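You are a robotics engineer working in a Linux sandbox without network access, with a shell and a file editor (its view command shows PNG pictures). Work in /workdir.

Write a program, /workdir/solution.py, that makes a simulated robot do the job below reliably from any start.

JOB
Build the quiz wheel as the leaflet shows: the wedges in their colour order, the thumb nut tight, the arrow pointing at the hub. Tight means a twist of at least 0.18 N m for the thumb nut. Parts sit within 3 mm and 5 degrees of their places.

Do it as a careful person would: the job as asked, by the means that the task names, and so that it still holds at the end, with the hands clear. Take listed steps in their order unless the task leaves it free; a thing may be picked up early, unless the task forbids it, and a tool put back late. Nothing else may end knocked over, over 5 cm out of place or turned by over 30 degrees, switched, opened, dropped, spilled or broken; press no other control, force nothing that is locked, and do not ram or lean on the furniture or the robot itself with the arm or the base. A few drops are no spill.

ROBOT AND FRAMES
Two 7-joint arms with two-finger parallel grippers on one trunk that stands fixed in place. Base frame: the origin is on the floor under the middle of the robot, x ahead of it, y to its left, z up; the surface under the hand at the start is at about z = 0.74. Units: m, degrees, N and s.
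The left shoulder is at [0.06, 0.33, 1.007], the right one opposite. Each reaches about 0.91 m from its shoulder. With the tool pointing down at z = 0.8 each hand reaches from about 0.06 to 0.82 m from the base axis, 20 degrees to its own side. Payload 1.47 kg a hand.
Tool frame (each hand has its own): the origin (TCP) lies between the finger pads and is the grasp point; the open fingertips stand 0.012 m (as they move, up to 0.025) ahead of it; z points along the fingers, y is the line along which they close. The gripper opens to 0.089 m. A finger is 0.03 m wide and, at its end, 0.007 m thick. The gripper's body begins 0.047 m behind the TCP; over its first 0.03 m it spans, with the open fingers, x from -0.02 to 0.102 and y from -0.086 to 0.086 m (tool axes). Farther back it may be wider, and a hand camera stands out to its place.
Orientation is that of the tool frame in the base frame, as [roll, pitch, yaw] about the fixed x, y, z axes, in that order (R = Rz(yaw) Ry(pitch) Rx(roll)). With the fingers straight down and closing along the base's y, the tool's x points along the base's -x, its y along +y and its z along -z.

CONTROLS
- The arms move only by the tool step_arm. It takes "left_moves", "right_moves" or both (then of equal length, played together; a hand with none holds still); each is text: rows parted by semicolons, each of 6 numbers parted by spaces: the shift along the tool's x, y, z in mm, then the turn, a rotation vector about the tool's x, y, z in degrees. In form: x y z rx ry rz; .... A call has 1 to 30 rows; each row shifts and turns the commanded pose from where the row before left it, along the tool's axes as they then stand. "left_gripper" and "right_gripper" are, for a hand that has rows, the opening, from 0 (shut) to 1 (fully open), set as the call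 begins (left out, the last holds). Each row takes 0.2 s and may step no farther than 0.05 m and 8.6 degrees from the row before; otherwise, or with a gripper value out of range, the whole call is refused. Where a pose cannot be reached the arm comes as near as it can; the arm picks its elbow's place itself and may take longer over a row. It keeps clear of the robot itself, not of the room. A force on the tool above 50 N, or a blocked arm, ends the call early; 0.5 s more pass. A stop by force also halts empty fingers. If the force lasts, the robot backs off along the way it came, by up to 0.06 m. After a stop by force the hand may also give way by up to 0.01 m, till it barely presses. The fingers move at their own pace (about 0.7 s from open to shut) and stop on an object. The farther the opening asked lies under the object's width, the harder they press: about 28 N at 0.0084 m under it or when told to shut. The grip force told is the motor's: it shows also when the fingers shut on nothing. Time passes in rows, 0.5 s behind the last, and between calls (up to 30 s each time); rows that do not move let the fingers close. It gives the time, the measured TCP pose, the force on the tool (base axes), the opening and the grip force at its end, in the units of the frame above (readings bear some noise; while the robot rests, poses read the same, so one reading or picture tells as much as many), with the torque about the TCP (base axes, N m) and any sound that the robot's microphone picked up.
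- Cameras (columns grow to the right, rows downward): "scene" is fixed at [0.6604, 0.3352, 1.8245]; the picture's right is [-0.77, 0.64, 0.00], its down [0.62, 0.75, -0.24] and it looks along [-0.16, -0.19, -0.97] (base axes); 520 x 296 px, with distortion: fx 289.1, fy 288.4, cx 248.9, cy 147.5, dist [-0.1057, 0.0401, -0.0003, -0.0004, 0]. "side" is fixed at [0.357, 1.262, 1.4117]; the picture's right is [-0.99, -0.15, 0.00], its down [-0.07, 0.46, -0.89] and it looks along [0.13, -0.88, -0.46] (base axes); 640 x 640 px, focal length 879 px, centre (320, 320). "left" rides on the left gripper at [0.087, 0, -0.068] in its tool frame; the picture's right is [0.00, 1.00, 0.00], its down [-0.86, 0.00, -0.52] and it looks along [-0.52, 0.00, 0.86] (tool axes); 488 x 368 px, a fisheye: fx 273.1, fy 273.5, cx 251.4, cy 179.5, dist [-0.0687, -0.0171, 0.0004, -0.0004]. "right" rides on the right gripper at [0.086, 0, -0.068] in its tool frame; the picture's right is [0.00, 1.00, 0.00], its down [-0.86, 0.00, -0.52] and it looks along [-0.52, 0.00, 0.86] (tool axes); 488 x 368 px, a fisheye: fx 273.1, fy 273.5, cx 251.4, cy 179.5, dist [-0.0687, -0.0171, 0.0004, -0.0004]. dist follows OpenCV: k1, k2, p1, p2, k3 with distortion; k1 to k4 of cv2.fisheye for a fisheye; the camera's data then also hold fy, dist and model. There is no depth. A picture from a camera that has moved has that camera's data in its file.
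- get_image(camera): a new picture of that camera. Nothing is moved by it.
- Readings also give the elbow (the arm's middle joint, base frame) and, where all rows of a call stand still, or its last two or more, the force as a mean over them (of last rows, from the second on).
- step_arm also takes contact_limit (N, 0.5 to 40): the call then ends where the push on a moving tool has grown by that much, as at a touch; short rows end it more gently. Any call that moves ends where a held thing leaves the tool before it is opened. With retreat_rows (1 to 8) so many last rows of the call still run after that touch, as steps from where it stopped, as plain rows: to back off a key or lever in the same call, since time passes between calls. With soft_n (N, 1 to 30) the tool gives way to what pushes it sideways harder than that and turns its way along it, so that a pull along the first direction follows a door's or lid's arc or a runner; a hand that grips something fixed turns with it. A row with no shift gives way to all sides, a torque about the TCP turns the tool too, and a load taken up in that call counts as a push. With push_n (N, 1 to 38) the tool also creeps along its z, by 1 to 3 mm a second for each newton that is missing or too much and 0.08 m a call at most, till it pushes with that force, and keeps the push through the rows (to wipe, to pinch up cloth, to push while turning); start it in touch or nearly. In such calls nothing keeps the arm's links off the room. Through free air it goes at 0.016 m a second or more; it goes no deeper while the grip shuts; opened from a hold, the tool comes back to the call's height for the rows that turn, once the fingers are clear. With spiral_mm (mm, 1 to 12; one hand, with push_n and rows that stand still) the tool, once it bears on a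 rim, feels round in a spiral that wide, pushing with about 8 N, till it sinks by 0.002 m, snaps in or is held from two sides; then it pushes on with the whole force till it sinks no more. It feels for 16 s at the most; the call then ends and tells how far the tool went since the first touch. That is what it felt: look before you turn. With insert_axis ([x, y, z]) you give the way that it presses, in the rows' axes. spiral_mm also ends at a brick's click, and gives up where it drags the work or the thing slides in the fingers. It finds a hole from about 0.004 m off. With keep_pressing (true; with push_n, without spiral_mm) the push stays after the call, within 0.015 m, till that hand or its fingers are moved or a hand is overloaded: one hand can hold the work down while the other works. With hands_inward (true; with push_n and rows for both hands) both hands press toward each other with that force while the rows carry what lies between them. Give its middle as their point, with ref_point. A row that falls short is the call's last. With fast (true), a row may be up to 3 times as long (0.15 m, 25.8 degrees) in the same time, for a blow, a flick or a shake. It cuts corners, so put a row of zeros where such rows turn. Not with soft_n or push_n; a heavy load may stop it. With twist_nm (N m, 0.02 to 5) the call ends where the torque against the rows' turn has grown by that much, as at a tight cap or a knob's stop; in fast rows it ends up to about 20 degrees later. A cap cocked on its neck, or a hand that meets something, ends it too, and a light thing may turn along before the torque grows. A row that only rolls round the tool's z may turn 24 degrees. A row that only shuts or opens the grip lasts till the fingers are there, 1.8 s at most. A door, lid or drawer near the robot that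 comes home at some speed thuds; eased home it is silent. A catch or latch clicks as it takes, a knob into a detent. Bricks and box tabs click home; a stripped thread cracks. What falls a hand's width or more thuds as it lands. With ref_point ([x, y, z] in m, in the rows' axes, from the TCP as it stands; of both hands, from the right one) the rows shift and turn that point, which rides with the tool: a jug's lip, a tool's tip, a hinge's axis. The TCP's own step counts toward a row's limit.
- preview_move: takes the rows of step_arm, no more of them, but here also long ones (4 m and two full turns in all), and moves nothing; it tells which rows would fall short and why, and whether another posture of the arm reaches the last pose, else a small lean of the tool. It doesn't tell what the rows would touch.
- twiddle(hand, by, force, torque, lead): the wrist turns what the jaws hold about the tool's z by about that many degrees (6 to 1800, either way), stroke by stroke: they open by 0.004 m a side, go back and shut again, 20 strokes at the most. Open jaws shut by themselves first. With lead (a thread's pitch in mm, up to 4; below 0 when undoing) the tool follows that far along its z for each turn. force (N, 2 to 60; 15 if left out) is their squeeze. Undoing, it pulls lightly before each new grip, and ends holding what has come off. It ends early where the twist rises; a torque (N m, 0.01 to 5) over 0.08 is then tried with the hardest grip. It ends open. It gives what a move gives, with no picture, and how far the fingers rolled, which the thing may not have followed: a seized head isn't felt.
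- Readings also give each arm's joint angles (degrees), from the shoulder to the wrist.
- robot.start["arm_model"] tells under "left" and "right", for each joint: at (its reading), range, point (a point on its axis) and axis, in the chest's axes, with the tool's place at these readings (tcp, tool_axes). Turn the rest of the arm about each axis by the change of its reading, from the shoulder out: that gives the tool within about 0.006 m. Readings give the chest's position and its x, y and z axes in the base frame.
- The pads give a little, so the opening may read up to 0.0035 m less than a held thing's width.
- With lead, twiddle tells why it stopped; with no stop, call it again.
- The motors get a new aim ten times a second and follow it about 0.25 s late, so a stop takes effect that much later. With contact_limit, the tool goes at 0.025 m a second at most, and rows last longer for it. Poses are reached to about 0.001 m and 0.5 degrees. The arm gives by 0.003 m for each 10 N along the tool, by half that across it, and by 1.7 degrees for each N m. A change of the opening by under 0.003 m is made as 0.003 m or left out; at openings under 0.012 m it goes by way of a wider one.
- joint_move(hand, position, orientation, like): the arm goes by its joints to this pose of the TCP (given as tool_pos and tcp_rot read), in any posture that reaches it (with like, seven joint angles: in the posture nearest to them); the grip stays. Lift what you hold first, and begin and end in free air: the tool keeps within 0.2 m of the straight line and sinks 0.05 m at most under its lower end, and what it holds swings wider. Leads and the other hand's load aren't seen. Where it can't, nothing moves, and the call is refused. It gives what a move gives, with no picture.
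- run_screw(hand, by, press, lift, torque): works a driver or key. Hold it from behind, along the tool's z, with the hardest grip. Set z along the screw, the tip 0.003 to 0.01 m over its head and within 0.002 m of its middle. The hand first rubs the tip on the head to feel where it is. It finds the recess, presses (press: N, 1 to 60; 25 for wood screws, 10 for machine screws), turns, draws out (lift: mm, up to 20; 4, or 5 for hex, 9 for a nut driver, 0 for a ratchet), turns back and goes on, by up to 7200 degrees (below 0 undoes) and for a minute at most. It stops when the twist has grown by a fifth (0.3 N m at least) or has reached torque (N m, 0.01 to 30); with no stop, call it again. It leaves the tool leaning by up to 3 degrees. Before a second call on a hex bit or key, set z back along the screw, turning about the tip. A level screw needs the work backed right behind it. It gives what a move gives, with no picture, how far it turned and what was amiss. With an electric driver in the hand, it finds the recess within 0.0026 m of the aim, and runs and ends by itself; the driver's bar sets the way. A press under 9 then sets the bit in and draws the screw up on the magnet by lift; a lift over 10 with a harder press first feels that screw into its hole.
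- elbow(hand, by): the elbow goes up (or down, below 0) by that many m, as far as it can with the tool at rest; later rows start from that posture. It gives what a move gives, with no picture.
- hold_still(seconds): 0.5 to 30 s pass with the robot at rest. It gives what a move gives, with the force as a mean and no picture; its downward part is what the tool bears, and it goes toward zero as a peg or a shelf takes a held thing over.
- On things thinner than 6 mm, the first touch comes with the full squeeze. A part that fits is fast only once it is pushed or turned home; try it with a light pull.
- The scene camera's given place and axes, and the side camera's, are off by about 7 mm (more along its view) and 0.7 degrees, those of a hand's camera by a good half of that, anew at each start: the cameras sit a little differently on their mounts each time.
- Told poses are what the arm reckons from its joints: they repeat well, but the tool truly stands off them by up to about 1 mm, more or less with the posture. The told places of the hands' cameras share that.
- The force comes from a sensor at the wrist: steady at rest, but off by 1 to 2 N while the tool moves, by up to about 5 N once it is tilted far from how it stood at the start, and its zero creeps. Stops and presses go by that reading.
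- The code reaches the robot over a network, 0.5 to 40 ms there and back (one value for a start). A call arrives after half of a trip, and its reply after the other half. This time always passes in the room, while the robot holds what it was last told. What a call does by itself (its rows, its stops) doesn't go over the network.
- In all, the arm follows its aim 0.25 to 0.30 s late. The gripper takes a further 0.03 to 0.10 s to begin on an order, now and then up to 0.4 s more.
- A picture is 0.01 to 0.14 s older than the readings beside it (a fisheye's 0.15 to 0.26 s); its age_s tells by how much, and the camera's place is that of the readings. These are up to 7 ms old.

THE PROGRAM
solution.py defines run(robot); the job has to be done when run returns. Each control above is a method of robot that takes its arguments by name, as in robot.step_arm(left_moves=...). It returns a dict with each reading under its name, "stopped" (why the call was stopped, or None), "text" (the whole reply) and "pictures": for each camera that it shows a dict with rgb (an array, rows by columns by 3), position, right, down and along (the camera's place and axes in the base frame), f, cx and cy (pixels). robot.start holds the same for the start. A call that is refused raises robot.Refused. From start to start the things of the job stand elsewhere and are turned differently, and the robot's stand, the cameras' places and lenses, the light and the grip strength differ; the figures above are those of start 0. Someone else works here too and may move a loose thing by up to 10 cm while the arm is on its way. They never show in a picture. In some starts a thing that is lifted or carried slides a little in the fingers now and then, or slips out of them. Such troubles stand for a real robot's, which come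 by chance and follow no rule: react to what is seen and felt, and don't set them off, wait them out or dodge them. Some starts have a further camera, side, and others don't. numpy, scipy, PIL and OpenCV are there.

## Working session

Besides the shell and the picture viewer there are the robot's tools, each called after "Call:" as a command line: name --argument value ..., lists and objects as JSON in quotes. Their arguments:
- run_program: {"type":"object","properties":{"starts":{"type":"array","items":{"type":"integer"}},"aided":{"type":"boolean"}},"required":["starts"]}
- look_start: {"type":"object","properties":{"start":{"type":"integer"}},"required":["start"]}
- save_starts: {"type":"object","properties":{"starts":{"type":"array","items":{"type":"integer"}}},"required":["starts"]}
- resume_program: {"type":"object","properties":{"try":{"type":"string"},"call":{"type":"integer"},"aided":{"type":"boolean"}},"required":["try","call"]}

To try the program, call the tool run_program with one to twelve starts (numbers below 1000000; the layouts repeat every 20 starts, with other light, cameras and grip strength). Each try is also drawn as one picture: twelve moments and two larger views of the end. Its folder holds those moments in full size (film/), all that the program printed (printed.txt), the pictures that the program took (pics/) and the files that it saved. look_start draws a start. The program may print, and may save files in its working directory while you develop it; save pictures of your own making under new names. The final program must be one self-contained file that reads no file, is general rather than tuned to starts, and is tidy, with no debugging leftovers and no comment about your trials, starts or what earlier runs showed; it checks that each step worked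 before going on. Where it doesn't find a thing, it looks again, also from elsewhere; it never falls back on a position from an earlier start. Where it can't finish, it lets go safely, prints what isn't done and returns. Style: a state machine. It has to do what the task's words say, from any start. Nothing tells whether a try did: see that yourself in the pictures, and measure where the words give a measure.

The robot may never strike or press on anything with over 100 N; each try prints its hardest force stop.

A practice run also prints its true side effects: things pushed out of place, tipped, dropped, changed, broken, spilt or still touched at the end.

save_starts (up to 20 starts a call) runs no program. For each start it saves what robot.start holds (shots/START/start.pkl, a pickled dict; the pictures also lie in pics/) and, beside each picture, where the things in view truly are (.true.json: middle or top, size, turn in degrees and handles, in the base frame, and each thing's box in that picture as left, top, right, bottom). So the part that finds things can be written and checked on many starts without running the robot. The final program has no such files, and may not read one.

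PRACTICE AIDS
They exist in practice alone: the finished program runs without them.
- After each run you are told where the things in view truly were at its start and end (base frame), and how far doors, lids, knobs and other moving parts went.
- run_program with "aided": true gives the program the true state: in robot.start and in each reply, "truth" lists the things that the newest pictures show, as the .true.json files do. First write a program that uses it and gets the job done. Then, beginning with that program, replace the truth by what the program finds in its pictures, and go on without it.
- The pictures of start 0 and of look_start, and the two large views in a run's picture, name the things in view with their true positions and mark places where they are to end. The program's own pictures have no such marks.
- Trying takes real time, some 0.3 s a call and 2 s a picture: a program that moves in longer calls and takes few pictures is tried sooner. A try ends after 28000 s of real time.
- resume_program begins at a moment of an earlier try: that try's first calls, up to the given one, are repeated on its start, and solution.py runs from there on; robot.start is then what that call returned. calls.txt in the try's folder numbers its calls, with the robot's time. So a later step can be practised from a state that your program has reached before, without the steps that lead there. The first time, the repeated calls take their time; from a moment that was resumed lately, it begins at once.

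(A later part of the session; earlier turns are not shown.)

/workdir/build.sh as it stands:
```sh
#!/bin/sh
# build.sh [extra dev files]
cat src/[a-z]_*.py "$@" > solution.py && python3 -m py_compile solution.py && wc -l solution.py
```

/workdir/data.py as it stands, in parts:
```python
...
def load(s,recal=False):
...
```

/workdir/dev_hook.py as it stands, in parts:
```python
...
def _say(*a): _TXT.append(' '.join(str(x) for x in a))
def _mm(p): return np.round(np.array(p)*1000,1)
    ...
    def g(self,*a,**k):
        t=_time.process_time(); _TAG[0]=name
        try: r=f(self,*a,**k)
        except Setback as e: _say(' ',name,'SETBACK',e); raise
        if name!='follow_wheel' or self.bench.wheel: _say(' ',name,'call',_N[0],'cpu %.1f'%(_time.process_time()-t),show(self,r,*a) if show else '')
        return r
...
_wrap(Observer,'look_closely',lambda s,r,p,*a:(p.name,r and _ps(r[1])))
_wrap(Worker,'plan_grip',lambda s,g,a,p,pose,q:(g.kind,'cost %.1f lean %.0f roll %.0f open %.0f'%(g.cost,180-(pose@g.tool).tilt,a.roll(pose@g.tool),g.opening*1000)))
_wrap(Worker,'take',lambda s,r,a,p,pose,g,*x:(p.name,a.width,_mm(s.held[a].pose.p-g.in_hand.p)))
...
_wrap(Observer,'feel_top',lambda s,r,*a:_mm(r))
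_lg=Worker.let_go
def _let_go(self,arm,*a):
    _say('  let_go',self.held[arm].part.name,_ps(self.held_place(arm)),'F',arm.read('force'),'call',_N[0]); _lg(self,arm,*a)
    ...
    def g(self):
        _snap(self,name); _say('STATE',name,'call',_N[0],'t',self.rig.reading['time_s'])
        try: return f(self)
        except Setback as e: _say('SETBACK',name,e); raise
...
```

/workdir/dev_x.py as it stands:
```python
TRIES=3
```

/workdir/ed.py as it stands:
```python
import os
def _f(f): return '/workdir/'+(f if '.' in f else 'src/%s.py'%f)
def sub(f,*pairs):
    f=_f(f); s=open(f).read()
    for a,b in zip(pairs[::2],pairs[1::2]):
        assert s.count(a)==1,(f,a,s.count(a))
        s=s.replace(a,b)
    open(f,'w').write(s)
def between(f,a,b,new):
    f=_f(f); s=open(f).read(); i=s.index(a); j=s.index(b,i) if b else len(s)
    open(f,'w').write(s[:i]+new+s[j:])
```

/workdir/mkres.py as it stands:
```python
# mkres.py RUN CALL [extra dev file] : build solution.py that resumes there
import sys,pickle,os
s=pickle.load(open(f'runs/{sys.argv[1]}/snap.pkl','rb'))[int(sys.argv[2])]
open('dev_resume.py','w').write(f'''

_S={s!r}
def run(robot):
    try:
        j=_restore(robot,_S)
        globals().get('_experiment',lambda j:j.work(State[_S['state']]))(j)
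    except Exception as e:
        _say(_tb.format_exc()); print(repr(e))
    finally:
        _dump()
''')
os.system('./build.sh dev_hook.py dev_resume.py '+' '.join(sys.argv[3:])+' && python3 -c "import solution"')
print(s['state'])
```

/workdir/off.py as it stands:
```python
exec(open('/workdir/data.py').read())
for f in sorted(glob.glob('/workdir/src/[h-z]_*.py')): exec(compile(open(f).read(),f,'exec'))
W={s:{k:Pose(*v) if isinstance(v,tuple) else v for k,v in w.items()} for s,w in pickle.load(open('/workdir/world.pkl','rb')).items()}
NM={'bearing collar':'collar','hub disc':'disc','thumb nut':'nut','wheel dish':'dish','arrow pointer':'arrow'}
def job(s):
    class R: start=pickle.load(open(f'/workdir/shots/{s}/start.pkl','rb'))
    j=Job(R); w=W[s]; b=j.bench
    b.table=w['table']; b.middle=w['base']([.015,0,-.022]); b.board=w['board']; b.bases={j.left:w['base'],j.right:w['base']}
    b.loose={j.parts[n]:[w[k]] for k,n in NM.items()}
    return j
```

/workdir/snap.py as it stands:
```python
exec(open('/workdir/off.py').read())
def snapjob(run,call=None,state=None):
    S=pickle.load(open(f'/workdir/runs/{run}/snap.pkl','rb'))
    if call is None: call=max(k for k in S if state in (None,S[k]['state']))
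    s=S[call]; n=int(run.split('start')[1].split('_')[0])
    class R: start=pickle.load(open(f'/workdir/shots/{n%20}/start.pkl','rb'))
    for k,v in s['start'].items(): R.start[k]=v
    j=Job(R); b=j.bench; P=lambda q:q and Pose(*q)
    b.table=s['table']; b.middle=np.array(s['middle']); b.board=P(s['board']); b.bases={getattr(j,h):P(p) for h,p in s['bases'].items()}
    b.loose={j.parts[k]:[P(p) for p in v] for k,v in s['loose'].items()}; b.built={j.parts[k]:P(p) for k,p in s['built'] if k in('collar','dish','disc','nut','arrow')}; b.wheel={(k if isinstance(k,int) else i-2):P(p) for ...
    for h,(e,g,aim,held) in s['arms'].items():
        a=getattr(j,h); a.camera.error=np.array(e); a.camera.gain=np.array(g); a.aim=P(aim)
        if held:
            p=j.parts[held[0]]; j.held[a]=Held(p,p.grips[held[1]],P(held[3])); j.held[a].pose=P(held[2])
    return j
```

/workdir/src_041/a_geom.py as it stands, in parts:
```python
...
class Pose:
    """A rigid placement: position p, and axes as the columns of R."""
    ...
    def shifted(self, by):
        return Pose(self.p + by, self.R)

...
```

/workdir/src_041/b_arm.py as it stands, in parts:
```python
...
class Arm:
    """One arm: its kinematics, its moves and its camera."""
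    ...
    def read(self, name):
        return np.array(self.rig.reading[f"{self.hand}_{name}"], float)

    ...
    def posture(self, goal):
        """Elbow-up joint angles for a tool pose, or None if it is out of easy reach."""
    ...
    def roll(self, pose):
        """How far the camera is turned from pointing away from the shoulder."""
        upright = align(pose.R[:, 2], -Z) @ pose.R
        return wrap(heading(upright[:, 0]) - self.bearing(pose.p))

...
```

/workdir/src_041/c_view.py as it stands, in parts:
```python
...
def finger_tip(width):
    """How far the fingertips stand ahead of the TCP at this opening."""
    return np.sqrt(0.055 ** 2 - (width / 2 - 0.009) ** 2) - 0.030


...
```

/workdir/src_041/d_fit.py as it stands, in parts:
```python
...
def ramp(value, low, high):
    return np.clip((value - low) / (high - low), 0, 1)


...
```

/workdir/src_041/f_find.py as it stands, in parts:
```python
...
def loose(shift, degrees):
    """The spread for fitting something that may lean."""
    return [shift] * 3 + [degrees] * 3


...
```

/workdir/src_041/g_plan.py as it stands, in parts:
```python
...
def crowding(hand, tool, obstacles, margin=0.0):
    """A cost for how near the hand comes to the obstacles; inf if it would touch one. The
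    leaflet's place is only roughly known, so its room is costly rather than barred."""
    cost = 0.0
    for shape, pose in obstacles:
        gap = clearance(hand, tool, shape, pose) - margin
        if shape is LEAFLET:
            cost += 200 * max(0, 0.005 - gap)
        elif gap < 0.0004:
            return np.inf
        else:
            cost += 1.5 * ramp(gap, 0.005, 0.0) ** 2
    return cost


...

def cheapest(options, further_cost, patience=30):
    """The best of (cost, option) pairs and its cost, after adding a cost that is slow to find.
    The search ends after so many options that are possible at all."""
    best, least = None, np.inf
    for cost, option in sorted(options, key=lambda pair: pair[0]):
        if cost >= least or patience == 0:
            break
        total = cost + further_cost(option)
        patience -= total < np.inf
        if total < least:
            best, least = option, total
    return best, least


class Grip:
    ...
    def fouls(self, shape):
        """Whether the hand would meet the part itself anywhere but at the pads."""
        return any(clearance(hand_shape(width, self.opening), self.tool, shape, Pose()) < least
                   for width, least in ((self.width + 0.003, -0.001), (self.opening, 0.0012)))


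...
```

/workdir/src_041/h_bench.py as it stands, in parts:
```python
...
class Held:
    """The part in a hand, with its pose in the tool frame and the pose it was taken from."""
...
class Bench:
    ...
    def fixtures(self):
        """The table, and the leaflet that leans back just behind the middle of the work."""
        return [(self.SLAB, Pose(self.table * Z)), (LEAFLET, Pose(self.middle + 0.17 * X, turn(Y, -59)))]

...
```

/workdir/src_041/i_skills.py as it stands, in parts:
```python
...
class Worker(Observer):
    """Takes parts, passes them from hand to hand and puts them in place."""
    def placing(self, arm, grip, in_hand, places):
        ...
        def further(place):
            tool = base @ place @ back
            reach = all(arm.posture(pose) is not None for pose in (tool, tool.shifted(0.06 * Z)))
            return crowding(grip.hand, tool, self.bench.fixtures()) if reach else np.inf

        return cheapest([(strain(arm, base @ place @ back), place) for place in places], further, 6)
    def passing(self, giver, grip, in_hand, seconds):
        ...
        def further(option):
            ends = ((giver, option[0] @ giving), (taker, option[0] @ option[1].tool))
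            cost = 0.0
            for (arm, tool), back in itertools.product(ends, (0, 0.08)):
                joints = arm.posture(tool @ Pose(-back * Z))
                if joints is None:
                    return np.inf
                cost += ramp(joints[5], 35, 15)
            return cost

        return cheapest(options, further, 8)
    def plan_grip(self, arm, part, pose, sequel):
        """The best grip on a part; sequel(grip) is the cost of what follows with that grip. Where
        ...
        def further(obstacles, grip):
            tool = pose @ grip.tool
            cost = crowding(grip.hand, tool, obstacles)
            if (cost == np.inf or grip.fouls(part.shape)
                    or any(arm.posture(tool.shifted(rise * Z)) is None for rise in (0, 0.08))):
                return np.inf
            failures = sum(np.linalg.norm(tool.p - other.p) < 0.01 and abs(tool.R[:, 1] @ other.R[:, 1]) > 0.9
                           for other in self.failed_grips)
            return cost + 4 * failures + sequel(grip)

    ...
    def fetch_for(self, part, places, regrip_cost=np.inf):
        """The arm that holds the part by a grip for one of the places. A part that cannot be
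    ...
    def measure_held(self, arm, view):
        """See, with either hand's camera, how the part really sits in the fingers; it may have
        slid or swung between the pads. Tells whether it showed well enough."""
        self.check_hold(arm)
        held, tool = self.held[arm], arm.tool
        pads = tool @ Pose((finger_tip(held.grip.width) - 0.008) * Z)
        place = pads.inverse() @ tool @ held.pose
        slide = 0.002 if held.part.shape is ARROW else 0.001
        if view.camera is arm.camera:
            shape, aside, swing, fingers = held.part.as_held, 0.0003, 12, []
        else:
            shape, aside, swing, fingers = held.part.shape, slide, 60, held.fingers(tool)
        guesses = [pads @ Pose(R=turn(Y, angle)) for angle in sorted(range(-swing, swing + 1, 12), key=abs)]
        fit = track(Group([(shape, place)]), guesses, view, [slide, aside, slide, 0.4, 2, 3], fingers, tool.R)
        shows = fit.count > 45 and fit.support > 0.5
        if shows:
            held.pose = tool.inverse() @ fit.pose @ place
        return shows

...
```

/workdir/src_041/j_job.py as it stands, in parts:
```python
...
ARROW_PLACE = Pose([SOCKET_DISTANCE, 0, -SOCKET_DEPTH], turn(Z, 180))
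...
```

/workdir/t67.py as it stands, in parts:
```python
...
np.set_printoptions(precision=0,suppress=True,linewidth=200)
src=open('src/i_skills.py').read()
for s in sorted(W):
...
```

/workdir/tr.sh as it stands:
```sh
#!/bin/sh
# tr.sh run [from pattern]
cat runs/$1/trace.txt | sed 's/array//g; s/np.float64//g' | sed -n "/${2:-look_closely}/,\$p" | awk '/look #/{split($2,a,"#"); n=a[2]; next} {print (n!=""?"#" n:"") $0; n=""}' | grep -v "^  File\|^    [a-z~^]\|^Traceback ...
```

```bash
cd /workdir && python3 - <<'E'
exec(open('ed.py').read())
sub('i_skills','''            shape, aside, swing, fingers = held.part.as_held, 0.0003, 12, []
        else:
            shape, aside, swing, fingers = held.part.shape, slide, 60, held.fingers(tool)
''','''            shape, aside, twist, swing, fingers = held.part.as_held, 0.0003, 0.4, 12, []
        else:
            shape, aside, twist, swing, fingers = held.part.shape, slide, 4, 60, held.fingers(tool)
''','[slide, aside, slide, 0.4, 2, 3]','[slide, aside, slide, twist, 2, 3]',
'''        slid or swung between the pads.''','''        slid, twisted or swung between the pads.''',
'''            tool = base @ place @ back
            reach = all(arm.posture(pose) is not None for pose in (tool, tool.shifted(0.06 * Z)))
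            return crowding(grip.hand, tool, self.bench.fixtures()) if reach else np.inf
''','''            tool = base @ place @ back
            return cramp(arm, tool, 0.06 * Z) + crowding(grip.hand, tool, self.bench.fixtures())
''','''            ends = ((giver, option[0] @ giving), (taker, option[0] @ option[1].tool))
            cost = 0.0
            for (arm, tool), back in itertools.product(ends, (0, 0.08)):
                joints = arm.posture(tool @ Pose(-back * Z))
                if joints is None:
                    return np.inf
                cost += ramp(joints[5], 35, 15)
            return cost
''','''            cost = 0.0
            for arm, tool in ((taker, option[0] @ option[1].tool), (giver, option[0] @ giving)):
                if cost < np.inf:
                    cost += cramp(arm, tool, -0.08 * tool.R[:, 2])
            return cost
''','''            if (cost == np.inf or grip.fouls(part.shape)
                    or any(arm.posture(tool.shifted(rise * Z)) is None for rise in (0, 0.08))):
                return np.inf
''','''            if cost < np.inf:
                cost += np.inf if grip.fouls(part.shape) else cramp(arm, tool, 0.08 * Z)
            if cost == np.inf:
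                return cost
''')
sub('g_plan','''def cheapest(''','''def cramp(arm, tool, away):
    """A cost for a folded elbow or a straight wrist, at a pose and so far away from it; inf if
    either is out of reach."""
    cost = 0.0
    for pose in (tool, tool.shifted(away)):
        joints = arm.posture(pose)
        if joints is None:
            return np.inf
        cost += 2 * ramp(joints[3], 168, 180) + ramp(joints[5], 35, 15)
    return cost


def cheapest(''')
E
cat > t72.py <<'E'
exec(open('snap.py').read())
import time
np.set_printoptions(precision=0,suppress=True,linewidth=200)
for run in sys.argv[1:]:
    S=pickle.load(open(f'runs/{run}/snap.pkl','rb')); calls=[k for k in S if S[k]['state']=='ARROW']
    j=snapjob(run,calls[min(1,len(calls)-1)]); part=j.parts['arrow']
    if not j.bench.loose[part]: continue
    pose=j.bench.loose[part][0]; j.bench.loose={part:[pose]}; j.held[j.right]=None
    def fake(part,sequel):
        t=time.process_time(); g=j.plan_grip(j.right,part,pose,functools.partial(sequel,j.right)); tool=pose@g.tool
        print(run,g.kind,round(g.cost,1),'lean',round(180-tool.tilt),'roll',round(j.right.roll(tool)),g.opening,[j.right.posture(tool.shifted(r*Z)) for r in (0,.08)],round(time.process_time()-t,1))
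        j.held[j.right]=Held(part,g,pose); return j.right
    j.fetch=fake; j.pass_over=lambda *a:0; j.set_down=lambda *a:0
    try: j.fetch_for(part,[ARROW_PLACE],12)
    except Setback as e: print(e)
E
python3 t72.py 042_start316 042_start310 042_start319 042_start312 042_start305
```

```text
042_start316 passing 5.0 lean 46 roll -121 0.019 [array([-19.,  19.,  -0., 134.,  14.,  72., 101.]), array([-20.,   8.,  -0., 133.,  12.,  84., 103.])] 6.5
042_start310 passing 3.5 lean 11 roll 122 0.019 [array([  12.,  -28.,   -3.,  181.,   14.,   34., -141.]), array([  10.,  -50.,   -2.,  175.,    8.,   61., -135.])] 11.3
042_start305 passing 0.8 lean 13 roll 1 0.026000000000000002 [array([-18., -14.,   9., 170., -17.,  32.,  21.]), array([-14., -32.,   7., 166.,  -9.,  54.,  13.])] 15.2
```

```bash
cd /workdir && python3 - <<'E'
s=open('dev_hook.py').read()
if '_so=' not in s:
    s=s.replace('_lg=Worker.let_go\n','''_so=Arm.set_opening
def _set_opening(self,o):
    _so(self,o)
    if o==0: _say('   shut',self.width,_mm(self.tool.p),'F',self.read('force'),'T',self.read('ft_torque'))
Arm.set_opening=_set_opening
_lg=Worker.let_go
''')
    s=s.replace("g.opening*1000)))","g.opening*1000),'twist %.0f'%Pose(R=g.tool.R@g.in_hand.R).yaw,'tips',_mm(g.tool(finger_tip(g.width)*Z))))")
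    open('dev_hook.py','w').write(s)
E
echo "TRIES=5" > dev_x.py; python3 mkres.py 042_start316 538 dev_x.py
```

```text
2126 solution.py
ARROW
```

Call:
resume_program --try "042_start316" --call 538 --aided true

```text
start 316: the program ran to its end; ended at 1161 s after 52 calls; force stops 0; side effects: none; picture: runs/043_start316/film.png
truly, at the start (base frame, m): quiz wheel base middle [0.379, 0.08, 0.782], turned -94.0 degrees; bearing collar middle [0.423, -0.058, 0.758], turned 83.0 degrees; wheel dish middle [0.45, -0.192, 0.767], turned 90.0 degrees; blue wedge middle [0.507, 0.388, 0.761], turned -92.0 degrees; yellow wedge middle [0.526, 0.275, 0.761], turned 43.0 degrees; red wedge middle [0.312, 0.288, 0.761], turned -98.0 degrees; green wedge middle [0.312, 0.388, 0.761], turned -84.0 degrees; blue wedge middle [0.41, 0.388, 0.761], turned -99.0 degrees; yellow wedge middle [0.409, 0.288, 0.761], turned -93.0 degrees; red wedge middle [0.416, 0.591, 0.753], turned 18.0 degrees; green wedge middle [0.268, 0.563, 0.758], turned 2.0 degrees; hub disc middle [0.253, -0.142, 0.754], turned 77.0 degrees; arrow pointer middle [0.308, -0.335, 0.753], turned 158.0 degrees; thumb nut middle [0.292, -0.222, 0.76], turned 90.0 degrees; wedge board middle [0.41, 0.388, 0.744], turned -90.0 degrees; quiz wheel leaflet middle [0.731, 0.105, 0.873], turned -90.0 degrees
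truly, at the end (base frame, m): quiz wheel base middle [0.379, 0.08, 0.782], turned -94.0 degrees; bearing collar middle [0.364, 0.081, 0.768], turned 120.0 degrees; wheel dish middle [0.364, 0.081, 0.789], turned 127.0 degrees; blue wedge middle [0.306, 0.089, 0.792], turned 82.0 degrees; yellow wedge middle [0.398, 0.035, 0.792], turned -143.0 degrees; red wedge middle [0.371, 0.139, 0.792], turned -6.0 degrees; green wedge middle [0.317, 0.047, 0.792], turned 127.0 degrees; blue wedge middle [0.42, 0.074, 0.792], turned -97.0 degrees; yellow wedge middle [0.328, 0.127, 0.792], turned 38.0 degrees; red wedge middle [0.355, 0.026, 0.792], turned 172.0 degrees; green wedge middle [0.409, 0.117, 0.792], turned -51.0 degrees; hub disc middle [0.364, 0.082, 0.81], turned 115.0 degrees; arrow pointer middle [0.467, 0.074, 0.781], turned -94.0 degrees; thumb nut middle [0.364, 0.081, 0.822], turned 63.0 degrees; wedge board middle [0.41, 0.388, 0.744], turned -90.0 degrees; wheel parts board middle [0.41, -0.192, 0.758], turned -90.0 degrees
The wheel is built.
```

```bash
cd /workdir; ./tr.sh 043_start316 "STATE ARROW" 190 | grep -v "follow_\|look #" | head -50
```

```text
STATE ARROW call 538 t 1065.2
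#1  look_closely call 548 cpu 2.1 ('arrow', '[ 283.6 -365.7  747.5] yaw 111.9 tilt 70.6')
  plan_grip call 548 cpu 6.5 ('passing', 'cost 4.0 lean 47 roll -128 open 19', 'twist -20', 'tips', ([ 2.7, -1. , 29.2]))
#2   fit take arrow sup 0.95 n91 moved [ 1.1 -1.4 -0.6] [-1.5  1.1  0.7]
   call 553 step_arm right {'contact_limit': 4} ->  [ 318.7 -366.1  770.7] F [0.3, 1.6, 0.5] T [-0.2, 0.01, 0.13] w 0.0191 t 1101.5
   shut 0.0147 [ 318.  -365.6  772. ] F [-1.3  1.6  4.4] T [0.09 0.03 0.22]
  take call 554 cpu 0.1 ('arrow', 0.0147, ([0.2, 0. , 0.2]))
#3   fit measure_held arrow sup 0.89 n95 moved [ 0.5 -0.1  0.8] [2.9 2.4 1.7]
  measure_held call 559 cpu 0.6 (([-0.9,  0.2,  1. ]), ([-3. , -2.9,  0.1]), 0.0124)
#4   fit take arrow sup 0.77 n120 moved [-0.1 -0.1 -0.2] [ 0.7  0.2 -0.3]
   call 563 step_arm left {'contact_limit': 4} ->  [ 421.2 -102.1  924. ] F [-0.6, 1.2, 0.5] T [-0.12, -0.09, 0.06] w 0.0416 t 1119.1
   shut 0.0279 [ 421.2 -102.   923.8] F [-0.1  1.7  0.4] T [ 0.   -0.21  0.08]
  take call 564 cpu 0.1 ('arrow', 0.0279, ([0.1, 0. , 1.2]))
  let_go arrow [  71.9 -224.    93.9] yaw 97.6 tilt 34.7 F [-0.3  1.3  0.7] call 564
#5   fit measure_held arrow sup 0.91 n116 moved [-1.5  0.2 -0.1] [ 0.1 -0.6 -0.1]
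  measure_held call 571 cpu 0.0 (([-0.7, -0.2,  1.3]), ([0.2, 0.6, 0.1]), 0.0279)
   call 575 step_arm left {'contact_limit': 5} -> row 13 (left): touch [487.9  71.7 828.5] F [-0.2, 0.8, 1.3] T [-0.1, -0.1, 0.02] w 0.0279 t 1141.5
   call 576 step_arm left {'push_n': 15} ->  [489.9  71.2 828.1] F [-2.8, 3.8, 14.5] T [0.1, 0.12, 0.0] w 0.0279 t 1143.1
  let_go arrow [123.8  -0.3 -16.6] yaw -179.9 tilt 0.2 F [-2.8  3.8 14.5] call 576
   SHORT call 578 left 1 from [490.1  71.2 848.1] yaw -3.9 tilt 179.4 goal [490.1  71.2 848.1] yaw -3.9 tilt 179.4 at [487.9  71.1 839.1] yaw -3.9 tilt 179.3 joints [37.3, 15.9, -6.5, 119.3,
STATE CHECK call 579 t 1146.8
#8   fit check arrow sup 0.76 n207 moved [-1.2  1.3  0.8] [ 1.1 -0.4  0. ]
```

```bash
cd /workdir && wc -l src/*.py && grep -n "0.0045 <" src/*.py
```

```text
  160 src/a_geom.py
  208 src/b_arm.py
   95 src/c_view.py
  229 src/d_fit.py
   70 src/e_parts.py
  225 src/f_find.py
  157 src/g_plan.py
  121 src/h_bench.py
  481 src/i_skills.py
  251 src/j_job.py
 1997 total
src/i_skills.py:326:        if not -0.0045 < arm.width - grip.width < 0.003:
```

```bash
cd /workdir && cat src/i_skills.py
```

```text
# ---------------------------------------------------------------- looking

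NEAR, FAR = 0.19, 0.36      # camera distances for a close look and for an overview
CLEAR = 0.8                 # the support that makes a second close look needless
HEADROOM = 0.10             # above the table, a hand and its load are clear of everything


class Observer:
    """Moves the hands about over the table and keeps the picture of it up to date."""

    def __init__(self, robot):
        self.rig = Rig(robot)
        self.left, self.right = Arm(self.rig, "left"), Arm(self.rig, "right")
        self.bench = Bench()
        self.parts = catalogue(self.bench)
        self.held = {self.left: None, self.right: None}
        self.search_rolls = itertools.cycle((0, 45, -45))
        self.failed_grips = []

    def other(self, arm):
        return self.right if arm is self.left else self.left

    def check_hold(self, arm):
        held = self.held[arm]
        if held and arm.width < held.grip.width - 0.006:
            self.held[arm] = None
            self.bench.fallen[held.part] = np.r_[arm.tool.p[:2], self.bench.table]
            raise Setback(f"the {held.part.name} slipped out of the fingers")

    def raised(self, arm, pose):
        """The pose lifted, if need be, till hand and load are clear of all on the table."""
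        points, held = hand_shape(0.012, 0.06).corners(Pose()), self.held[arm]
        if held:
            points = np.vstack([points, held.part.shape.corners(held.pose)])
        return pose.shifted(Z * max(0, self.bench.table + HEADROOM - pose(points)[:, 2].min()))

    def travel(self, arm, goal, opening=None):
        """Rise, go across and come down gently to goal; an opening is set once the hand is up."""
        clear, over = self.raised(arm, arm.aim), self.raised(arm, goal)
        try:
            if clear.p[2] > arm.aim.p[2] + 0.002:
                arm.go(clear)
                self.check_hold(arm)
            arm.go(over, opening=opening)
            if over.p[2] > goal.p[2] and arm.feel(goal, force=6, step=0.005):
                raise Setback(f"something is in the {arm.hand} hand's way")
        finally:
            self.check_hold(arm)

    def rest_pose(self, arm):
        """Out of the other hand's way. A load waits low, and far from the table's edges."""
        place = self.bench.middle + 0.36 * arm.side * Y if self.held[arm] else [0.35, 0.44 * arm.side, 1.0]
        return self.raised(arm, Pose(place, hand_axes(arm.bearing(place))))

    def rest(self, arm):
        if arm.aim.gap(self.rest_pose(arm))[0] > 0.02:
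            self.travel(arm, self.rest_pose(arm))
        if arm.swivel > 45 and not self.held[arm]:
            arm.swing_to(self.rest_pose(arm))

    def arm_for(self, point):
        """The arm on that side of the table, with the other one out of its way."""
        arm = self.left if point[1] > 0 else self.right
        self.rest(self.other(arm))
        return arm

    def arm_at_base(self):
        return self.arm_for(self.bench.bases[self.right].p)

    def look_from(self, arm, spot, distance, roll=0.0, lean=20.0):
        self.travel(arm, arm.vantage(spot, distance, roll, lean),
                    None if self.held[arm] else FULL_OPENING)
        return arm.look()

    def look_twice(self, arm, spot, distance, roll=0.0):
        """Two views of a spot, from places side by side."""
        aside = along(arm.bearing(spot) + roll + 90) * (0.03 + 0.1 * distance)
        return [self.look_from(arm, spot + side * aside, distance, roll) for side in (-1, 1)]

    def search_base(self, arm):
        """A view that shows the base, and the base's pose."""
        spots = [(0.48, 0.0), (0.40, 0.15), (0.40, -0.15), (0.60, 0.15), (0.60, -0.15)]
        for x, y in [base.p[:2] for base in self.bench.bases.values()][:1] + spots:
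            view = self.look_from(arm, np.array([x, y, self.bench.table]), FAR)
            balance_colours(view)
            base = find_base(view, self.bench.table, self.bench.landmark())
            if base:
                return view, base
        raise Setback("the base is nowhere in view")

    def feel_top(self, arm, top, opening, force, roll=0.0):
        """Press with the fingertips where a top should be; gives how much higher it is."""
        tool = Pose(top + finger_tip(opening) * Z, hand_axes(arm.bearing(top) + roll))
        self.travel(arm, tool.shifted(0.035 * Z), opening)
        if arm.feel(tool.shifted(-0.012 * Z), step=0.003):
            arm.press_down(force)
        return arm.tool.p[2] - tool.p[2]

    def learn_base(self, arm):
        """Find the base, feel its height, and learn the camera's mount from several views of it."""
        view, base = self.search_base(arm)
        corners = base(np.c_[rectangle(-0.07, 0.07, -0.05, 0.05), np.zeros(4)])
        nearest = corners[np.argmin(flat_distance(corners, arm.shoulder))]
        base = base.shifted(self.feel_top(arm, nearest, 0, 3) * Z)
        middle = base(np.r_[BASE_OUTLINE.mean(0), 0])
        views = [view] + [self.look_from(arm, middle, 0.26, roll * arm.side, lean)
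                          for roll, lean in ((-110, -5), (0, 0), (60, 40), (110, 0))]
        base, support = calibrate(arm.camera, views, BASE, base)
        if support < 0.88 or any(base.gap(other)[0] > 0.005 or base.gap(other)[1] > 1.5
                                 for other in self.bench.bases.values()):
            raise Setback("the views of the base do not agree")
        self.bench.bases[arm], self.bench.table = base, base.p[2] - BASE_HEIGHT

    def load_of(self, arm):
        held = self.held[arm]
        return [(held.part.shape, arm.tool @ held.pose)] if held else []

    def follow_base(self, arm, view, sure):
        """Bring the base's pose up to date from a view that shows enough of it."""
        on_it = [thing for thing in self.bench.assembly(arm) if thing[0] is not DISH]
        fit = track(self.bench.landmark(), [self.bench.bases[arm]], view, level(0.003, 0.0001, 2),
                    on_it + self.load_of(arm))
        if fit.count > 25:
            if fit.support < sure:
                raise Setback("the base is not where it was")
            self.bench.move_base(arm, fit.pose)

    def follow_wheel(self, arm, view):
        """See from above how the dish has spun, and where in it each wedge now lies. A wedge
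        that is not in its place any more counts as loose again, unless a fallen part may hide it."""
        bench, base = self.bench, self.bench.bases[arm]
        patch = np.array([[x, y, WEDGE_HEIGHT] for x in (0.015, 0.038) for y in (-0.02, -0.01, 0.01, 0.02)])

        def agreement(number, place):
            return view.sample(f"faint {WEDGE_ORDER[number]}", view.project((base @ place)(patch))).mean()

        spun = max((Pose(R=turn(Z, yaw)) for yaw in range(-180, 180, 3)), key=lambda spun: sum(
            agreement(number, spun @ place) for number, place in bench.wheel.items()) - abs(spun.yaw) / 200)
        bench.wheel = {number: spun @ place for number, place in bench.wheel.items()}
        for number, place in list(bench.wheel.items()):
            del bench.wheel[number]
            fit = track(laid_wedge(number), [base @ place], view, level(0.002, 0.0001, 3), bench.assembly(arm))
            seen = (base.inverse() @ fit.pose).levelled()
            if fit.support > 0.5 and flat_distance(seen(-KNOB_RADIUS * X), np.zeros(3)) < 0.005:
                bench.wheel[number] = seen
            elif bench.fallen or fit.support <= 0.5 and agreement(number, place) > 0.8:
                bench.wheel[number] = place
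            else:
                bench.loose[self.parts[f"{WEDGE_ORDER[number]} wedge"]].insert(0, fit.pose)

    def look_at_base(self, arm):
        """A view from above, by which the base is brought up to date even if it was moved."""
        view = self.look_from(arm, self.bench.bases[arm].p, 0.24)
        try:
            self.follow_base(arm, view, 0.65 if self.bench.fallen else 0.75)
        except Setback:
            self.bench.move_base(arm, self.search_base(arm)[1])
            view = self.look_from(arm, self.bench.bases[arm].p, 0.24)
            self.follow_base(arm, view, 0.6)
        self.follow_wheel(arm, view)
        return view

    def note_parts(self, arm, views, parts):
        """Enter where two views show these parts, newcomers first, and strike them where they
        no longer do."""
        for part in parts:
            known = self.bench.loose.get(part, [])
            found = [fit.pose for fit in part.find(views)
                     if not self.bench.is_built(arm, part, fit.pose)][:3]
            found.sort(key=lambda new: any(flat_distance(pose.p, new.p) < 0.01 for pose in known))
            unseen = [pose for pose in known
                      if not all(view.sees(pose.p[None], 40)[0] for view in views)
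                      and all(flat_distance(pose.p, new.p) > 0.03 for new in found)]
            self.bench.loose[part] = found + unseen

    def overlook(self, spot, parts, roll=0.0):
        arm = self.arm_for(spot)
        views = self.look_twice(arm, spot, FAR, roll * arm.side)
        board = arm is self.right and find_board(views, self.bench.table)
        if board and board.p[1] < self.bench.middle[1]:
            self.bench.board = board
        self.note_parts(arm, views, parts)

    def search_spots(self, side):
        """Places to look over, beginning beside the base on the given side."""
        offsets = [(-0.06, 0.29), (-0.10, 0.12), (-0.12, 0.44), (0.08, 0.42), (0.08, 0.1), (-0.06, -0.2)]
        return [self.bench.middle + [dx, side * dy, 0] for dx, dy in offsets]

    def review(self, views, shape, found):
        """Correct or strike what was noted around a part that close views have just shown."""
        for part, poses in self.bench.loose.items():
            for pose in [pose for pose in poses if flat_distance(pose.p, found.p) < 0.12]:
                if flat_distance(pose.p, found.p) < 0.02:
                    poses.remove(pose)
                    continue
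                fit = fit_shape(part.shape, pose, views, loose(0.01, 10), (12, 8, 5, 3, 2, 2),
                                self.bench.holder() + [(shape, found)])
                if fit.count > 40:
                    pose.p, pose.R = fit.pose.p, fit.pose.R
                    if fit.support < part.sure - 0.1 or flat_distance(pose.p, found.p) < 0.02:
                        poses.remove(pose)
                elif flat_distance(pose.p, found.p) < 0.05:
                    poses.remove(pose)

    def look_closely(self, part, hint):
        """The arm for a part near the hint, and the part's pose; None if it is not there.
        The hand looks again, from other sides, till the whole part shows clearly."""
        arm, misses, good_views = self.arm_for(hint.p), 0, []
        for roll in (0, 60, -60, 0):
            spot = part.shape.corners(hint).mean(0)
            spot[2] = np.clip(spot[2], self.bench.table + 0.015, self.bench.table + 0.06)
            views = self.look_twice(arm, spot, NEAR + 0.07 * (part.shape is DISH), roll * arm.side)
            fits = [fit for fit in part.find(views) if not self.bench.is_built(arm, part, fit.pose)]
            misses += not fits
            if misses == 2:
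                break
            if not fits:
                continue
            fit = min(fits, key=lambda fit: flat_distance(fit.pose.p, hint.p) - 0.4 * fit.support)
            corners, hint = part.shape.corners(fit.pose), fit.pose
            if (flat_distance(corners.mean(0), spot) > 0.04
                    or any(view.sees(corners).mean() < 0.85 for view in views)):
                continue
            good_views = good_views[-2:] + views
            if len(good_views) > 2 and fit.support < CLEAR:
                around = self.bench.holder() + [(part.shape, other.pose) for other in fits if other is not fit]
                fit = fit_shape(part.shape, hint, good_views, loose(0.003, 6), (4, 3, 2, 2), around)
            if fit.support > (CLEAR if len(good_views) == 2 else part.sure):
                pose = self.bench.grounded(part.shape, fit.pose)
                self.review(views, part.shape, pose)
                self.bench.loose[part].insert(0, pose)
                return arm, pose
        return None

    def locate(self, part):
        """Look closely where the part fell or was seen; failing that, search the table for it."""
        roll = next(self.search_rolls)
        for spot in [self.bench.fallen.get(part)] + self.search_spots(1 if part.is_wedge else -1):
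            if spot is not None:
                self.overlook(spot, [part], roll)
            while self.bench.loose.get(part):
                found = self.look_closely(part, self.bench.loose[part].pop(0))
                if found:
                    return found
        part.sure = max(0.55, part.sure - 0.06)
        raise Setback(f"the {part.name} is nowhere in view")


# ---------------------------------------------------------------- taking and putting

class Worker(Observer):
    """Takes parts, passes them from hand to hand and puts them in place."""

    def placing(self, arm, grip, in_hand, places):
        """The easiest of the part's possible places, given relative to the base, and its cost."""
        base, back = self.bench.bases[arm], in_hand.inverse()

        def further(place):
            tool = base @ place @ back
            return cramp(arm, tool, 0.06 * Z) + crowding(grip.hand, tool, self.bench.fixtures())

        return cheapest([(strain(arm, base @ place @ back), place) for place in places], further, 6)

    def passing(self, giver, grip, in_hand, seconds):
        """Where to hold a part up, and which of the (cost, grip) pairs the other hand then
        uses. The hands meet in a V, well inside the table's edge."""
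        taker, giving = self.other(giver), in_hand.inverse()
        options = []
        for cost, second in seconds:
            facing = max(0, -giving.R[:, 2] @ second.tool.R[:, 2])      # level hands need more height
            spot = np.array([max(0.42, self.bench.middle[0]), 0.1 * giver.side, self.bench.table + 0.18 + 0.05 * facing])
            cost += crowding(second.hand, second.tool, [(grip.hand, giving)], margin=0.004)
            across, up = unit(np.array([[1, -1], [-1, -1]]) @ [giving.R[:, 2], second.tool.R[:, 2]])
            for yaw, tilt in itertools.product(range(-45, 46, 15), range(-30, 31, 10)):
                axes = turn(Z, 90 * taker.side + yaw) @ turn(Y, tilt) @ [across, np.cross(up, across), up]
                pose = Pose(spot - axes @ second.tool.p, axes)
                options.append((cost + (yaw / 45) ** 2 + strain(giver, pose @ giving)
                                + strain(taker, pose @ second.tool), (pose, second)))

        def further(option):
            cost = 0.0
            for arm, tool in ((taker, option[0] @ option[1].tool), (giver, option[0] @ giving)):
                if cost < np.inf:
                    cost += cramp(arm, tool, -0.08 * tool.R[:, 2])
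            return cost

        return cheapest(options, further, 8)

    def plan_grip(self, arm, part, pose, sequel):
        """The best grip on a part; sequel(grip) is the cost of what follows with that grip. Where
        the parts noted around it leave no way, the fingers will have to feel whether they are there."""
        def further(obstacles, grip):
            tool = pose @ grip.tool
            cost = crowding(grip.hand, tool, obstacles)
            if cost < np.inf:
                cost += np.inf if grip.fouls(part.shape) else cramp(arm, tool, 0.08 * Z)
            if cost == np.inf:
                return cost
            failures = sum(np.linalg.norm(tool.p - other.p) < 0.01 and abs(tool.R[:, 1] @ other.R[:, 1]) > 0.9
                           for other in self.failed_grips)
            return cost + 4 * failures + sequel(grip)

        options = [(grip.cost + strain(arm, pose @ grip.tool), grip) for grip in part.grips
                   if (pose.R @ grip.tool.R)[2, 2] < -0.5]
        for around in (self.bench.lying(skip=pose), []):
            grip, _ = cheapest(options, functools.partial(further, self.bench.obstacles(arm) + around))
            if grip:
                return grip
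        raise Setback(f"there is no way to grip the {part.name} as it lies")

    def take(self, arm, part, pose, grip, others):
        """Grip a part, after a last look at it from just behind the grip."""
        self.travel(arm, pose @ grip.tool @ Pose(-0.035 * Z), grip.opening)
        fit = fit_shape(part.shape, pose, [arm.look()], [0.002, 0.002, 0.0005, 1, 1, 3], (5, 3, 2, 2),
                        others)
        if fit.count > 25 and fit.support < 0.45:
            raise Setback(f"the {part.name} is not where it was")
        tool = fit.pose @ grip.tool
        touched = arm.feel(tool @ Pose(2 * grip.sink * Z), step=0.003)
        short = -(tool.inverse() @ arm.tool).p[2]
        if touched and short > 0.003:
            raise Setback(f"something is in the fingers' way at the {part.name}")
        arm.set_opening(0)
        if not -0.0045 < arm.width - grip.width < 0.003:
            arm.set_opening(grip.opening)
            raise Setback(f"the fingers missed the {part.name}")
        self.held[arm] = held = Held(part, grip, pose)
        off = (arm.tool.inverse() @ tool).p
        held.pose = held.pose.shifted(off * [1, 0, not grip.sink])

    def fetch(self, part, sequel):
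        """The arm that holds the part, after finding and taking it if none does."""
        for arm, held in self.held.items():
            if held and held.part is part:
                self.rest(self.other(arm))
                return arm
        arm, pose = self.locate(part)
        grip = self.plan_grip(arm, part, pose, functools.partial(sequel, arm))
        self.failed_grips.append(pose @ grip.tool)
        self.take(arm, part, pose, grip, self.bench.holder() + self.bench.lying(skip=pose))
        self.failed_grips.pop()
        self.bench.fallen.pop(part, None)
        self.bench.loose[part].remove(pose)
        if not part.is_wedge:       # there is only one, so other sightings of it were false
            self.bench.loose[part].clear()
        return arm

    def fetch_for(self, part, places, regrip_cost=np.inf):
        """The arm that holds the part by a grip for one of the places. A part that cannot be
        taken so is passed to the other hand, or, where that costs more, moved for a new grip."""
        @functools.lru_cache(maxsize=None)
        def placing_cost(arm, grip):
            return self.placing(arm, grip, grip.in_hand, places)[1] if grip.kind == "placing" else np.inf

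        def seconds(giver):
            return sorted(((grip.cost + placing_cost(self.other(giver), grip), grip) for grip in part.grips),
                          key=lambda pair: pair[0])[:4]

        def sequel(arm, grip, in_hand=None):
            if grip.kind == "passing":
                return min(self.passing(arm, grip, in_hand or grip.in_hand, seconds(arm))[1], regrip_cost)
            return min(placing_cost(arm, grip), regrip_cost)

        arm = self.fetch(part, sequel)
        held = self.held[arm]
        if sequel(arm, held.grip, held.pose) == regrip_cost:
            self.set_down(arm)
            raise Setback(f"the {part.name} had to be moved before it can be gripped well")
        return self.pass_over(arm, seconds(arm)) if held.grip.kind == "passing" else arm

    def pass_over(self, giver, seconds):
        """Hand the held part to the other hand, which takes it by one of the given grips."""
        taker, held = self.other(giver), self.held[giver]
        plan, _ = self.passing(giver, held.grip, held.pose, seconds)
        if plan is None:
            raise Setback(f"the {held.part.name} cannot be passed as it is held")
        pose, grip = plan
        planned = held.pose
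        self.travel(giver, pose @ planned.inverse())
        self.travel(taker, pose @ grip.tool @ Pose(-0.08 * Z), grip.opening)
        if not self.measure_held(giver, taker.look()) or planned.gap(held.pose)[1] > 8:
            raise Setback(f"the {held.part.name} has shifted in the fingers")
        self.take(taker, held.part, giver.tool @ held.pose, grip, held.fingers(giver.tool))
        self.held[taker].origin = None
        self.let_go(giver, 0.08)
        self.rest(giver)
        return taker

    def measure_held(self, arm, view):
        """See, with either hand's camera, how the part really sits in the fingers; it may have
        slid, twisted or swung between the pads. Tells whether it showed well enough."""
        self.check_hold(arm)
        held, tool = self.held[arm], arm.tool
        pads = tool @ Pose((finger_tip(held.grip.width) - 0.008) * Z)
        place = pads.inverse() @ tool @ held.pose
        slide = 0.002 if held.part.shape is ARROW else 0.001
        if view.camera is arm.camera:
            shape, aside, twist, swing, fingers = held.part.as_held, 0.0003, 0.4, 12, []
        else:
            shape, aside, twist, swing, fingers = held.part.shape, slide, 4, 60, held.fingers(tool)
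        guesses = [pads @ Pose(R=turn(Y, angle)) for angle in sorted(range(-swing, swing + 1, 12), key=abs)]
        fit = track(Group([(shape, place)]), guesses, view, [slide, aside, slide, twist, 2, 3], fingers, tool.R)
        shows = fit.count > 45 and fit.support > 0.5
        if shows:
            held.pose = tool.inverse() @ fit.pose @ place
        return shows

    def tool_for(self, arm, place, rise=0.0):
        """The tool pose that holds the part so far above a place on the base."""
        return (self.bench.bases[arm] @ place).shifted(rise * Z) @ self.held[arm].pose.inverse()

    def held_place(self, arm):
        return self.bench.bases[arm].inverse() @ arm.tool @ self.held[arm].pose

    def hover(self, arm, place, rise):
        """Carry the part over its place, and look at both."""
        self.travel(arm, self.tool_for(arm, place, rise))
        view = arm.look()
        self.measure_held(arm, view)
        self.follow_base(arm, view, 0.4)

    def aim_at(self, arm, places, height):
        """Bring the held part to just above that height, over the easiest of its places."""
        held = self.held[arm]
        place, _ = self.placing(arm, held.grip, held.pose, places)
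        if place is None:
            raise Setback(f"the place for the {held.part.name} is out of reach")
        self.hover(arm, place, height - place.p[2] + 0.015)
        arm.settle(self.tool_for(arm, place, height - place.p[2] + 0.004))
        return place

    def lower(self, arm, place, force):
        """Lower the held part toward its place till it bears; gives its height over the base."""
        arm.feel(arm.aim.shifted((place.p[2] - 0.003 - self.held_place(arm).p[2]) * Z), force=force)
        self.check_hold(arm)
        return self.held_place(arm).p[2]

    def join(self, arm, places, top, rim):
        """Lower the held part from that top height into its place, round the axle or in the socket.
        If it stays caught on a rim under a push, feel round for the hole."""
        place = self.aim_at(arm, places, top)
        for _ in range(2):
            if self.lower(arm, place, 5) < rim - 0.006:
                return
            arm.press_down(8)
            if self.held_place(arm).p[2] > rim - 0.003:
                arm.press_down(10, spiral_mm=5)
        if self.lower(arm, place, 5) > rim - 0.006:
            raise Setback(f"the {self.held[arm].part.name} does not go into its place")

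    def let_go(self, arm, back=0.02):
        arm.set_opening(self.held[arm].grip.opening)
        self.held[arm] = None
        arm.go(arm.aim @ Pose(-back * Z))

    def free_spot(self, arm):
        """A spot near the middle of the board on this arm's side, away from the parts on it."""
        middle = self.search_spots(arm.side)[0] + BOARD_HEIGHT * Z
        spots = [middle + [x, y, 0] for x, y in itertools.product((0, 0.05, 0.1, -0.05), (0, 0.05, 0.1, -0.05))]
        return max(spots, key=lambda spot: min(
            [0.11] + [flat_distance(spot, pose.p) for _, pose in self.bench.lying()]))

    def set_down(self, arm):
        """Lay the held part down gently where it was taken from. One that was passed goes to a
        free spot, and so does the arrow, with its foot away from the arm."""
        held = self.held[arm]
        pose, shape = held.origin, held.part.shape
        if pose is None or shape is ARROW:
            spot, middle = self.free_spot(arm), (shape.cloud.min(0) + shape.cloud.max(0)) / 2 * Z
            poses = [Pose(spot, hand_axes(yaw) @ held.pose.R) @ Pose(-middle) for yaw in range(0, 360, 20)]
            pose = min(poses, key=lambda pose: 3 * strain(arm, pose @ held.pose.inverse())
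                       + pose.R[:, 2] @ along(arm.bearing(spot)))
            pose = pose.shifted((spot[2] - shape.corners(pose)[:, 2].min()) * Z)
        tool = pose @ held.pose.inverse()
        self.travel(arm, self.raised(arm, tool))
        arm.feel(tool.shifted(-0.03 * Z), step=0.004)
        self.check_hold(arm)
        self.bench.loose[held.part].insert(0, arm.tool @ held.pose)
        self.let_go(arm)
```

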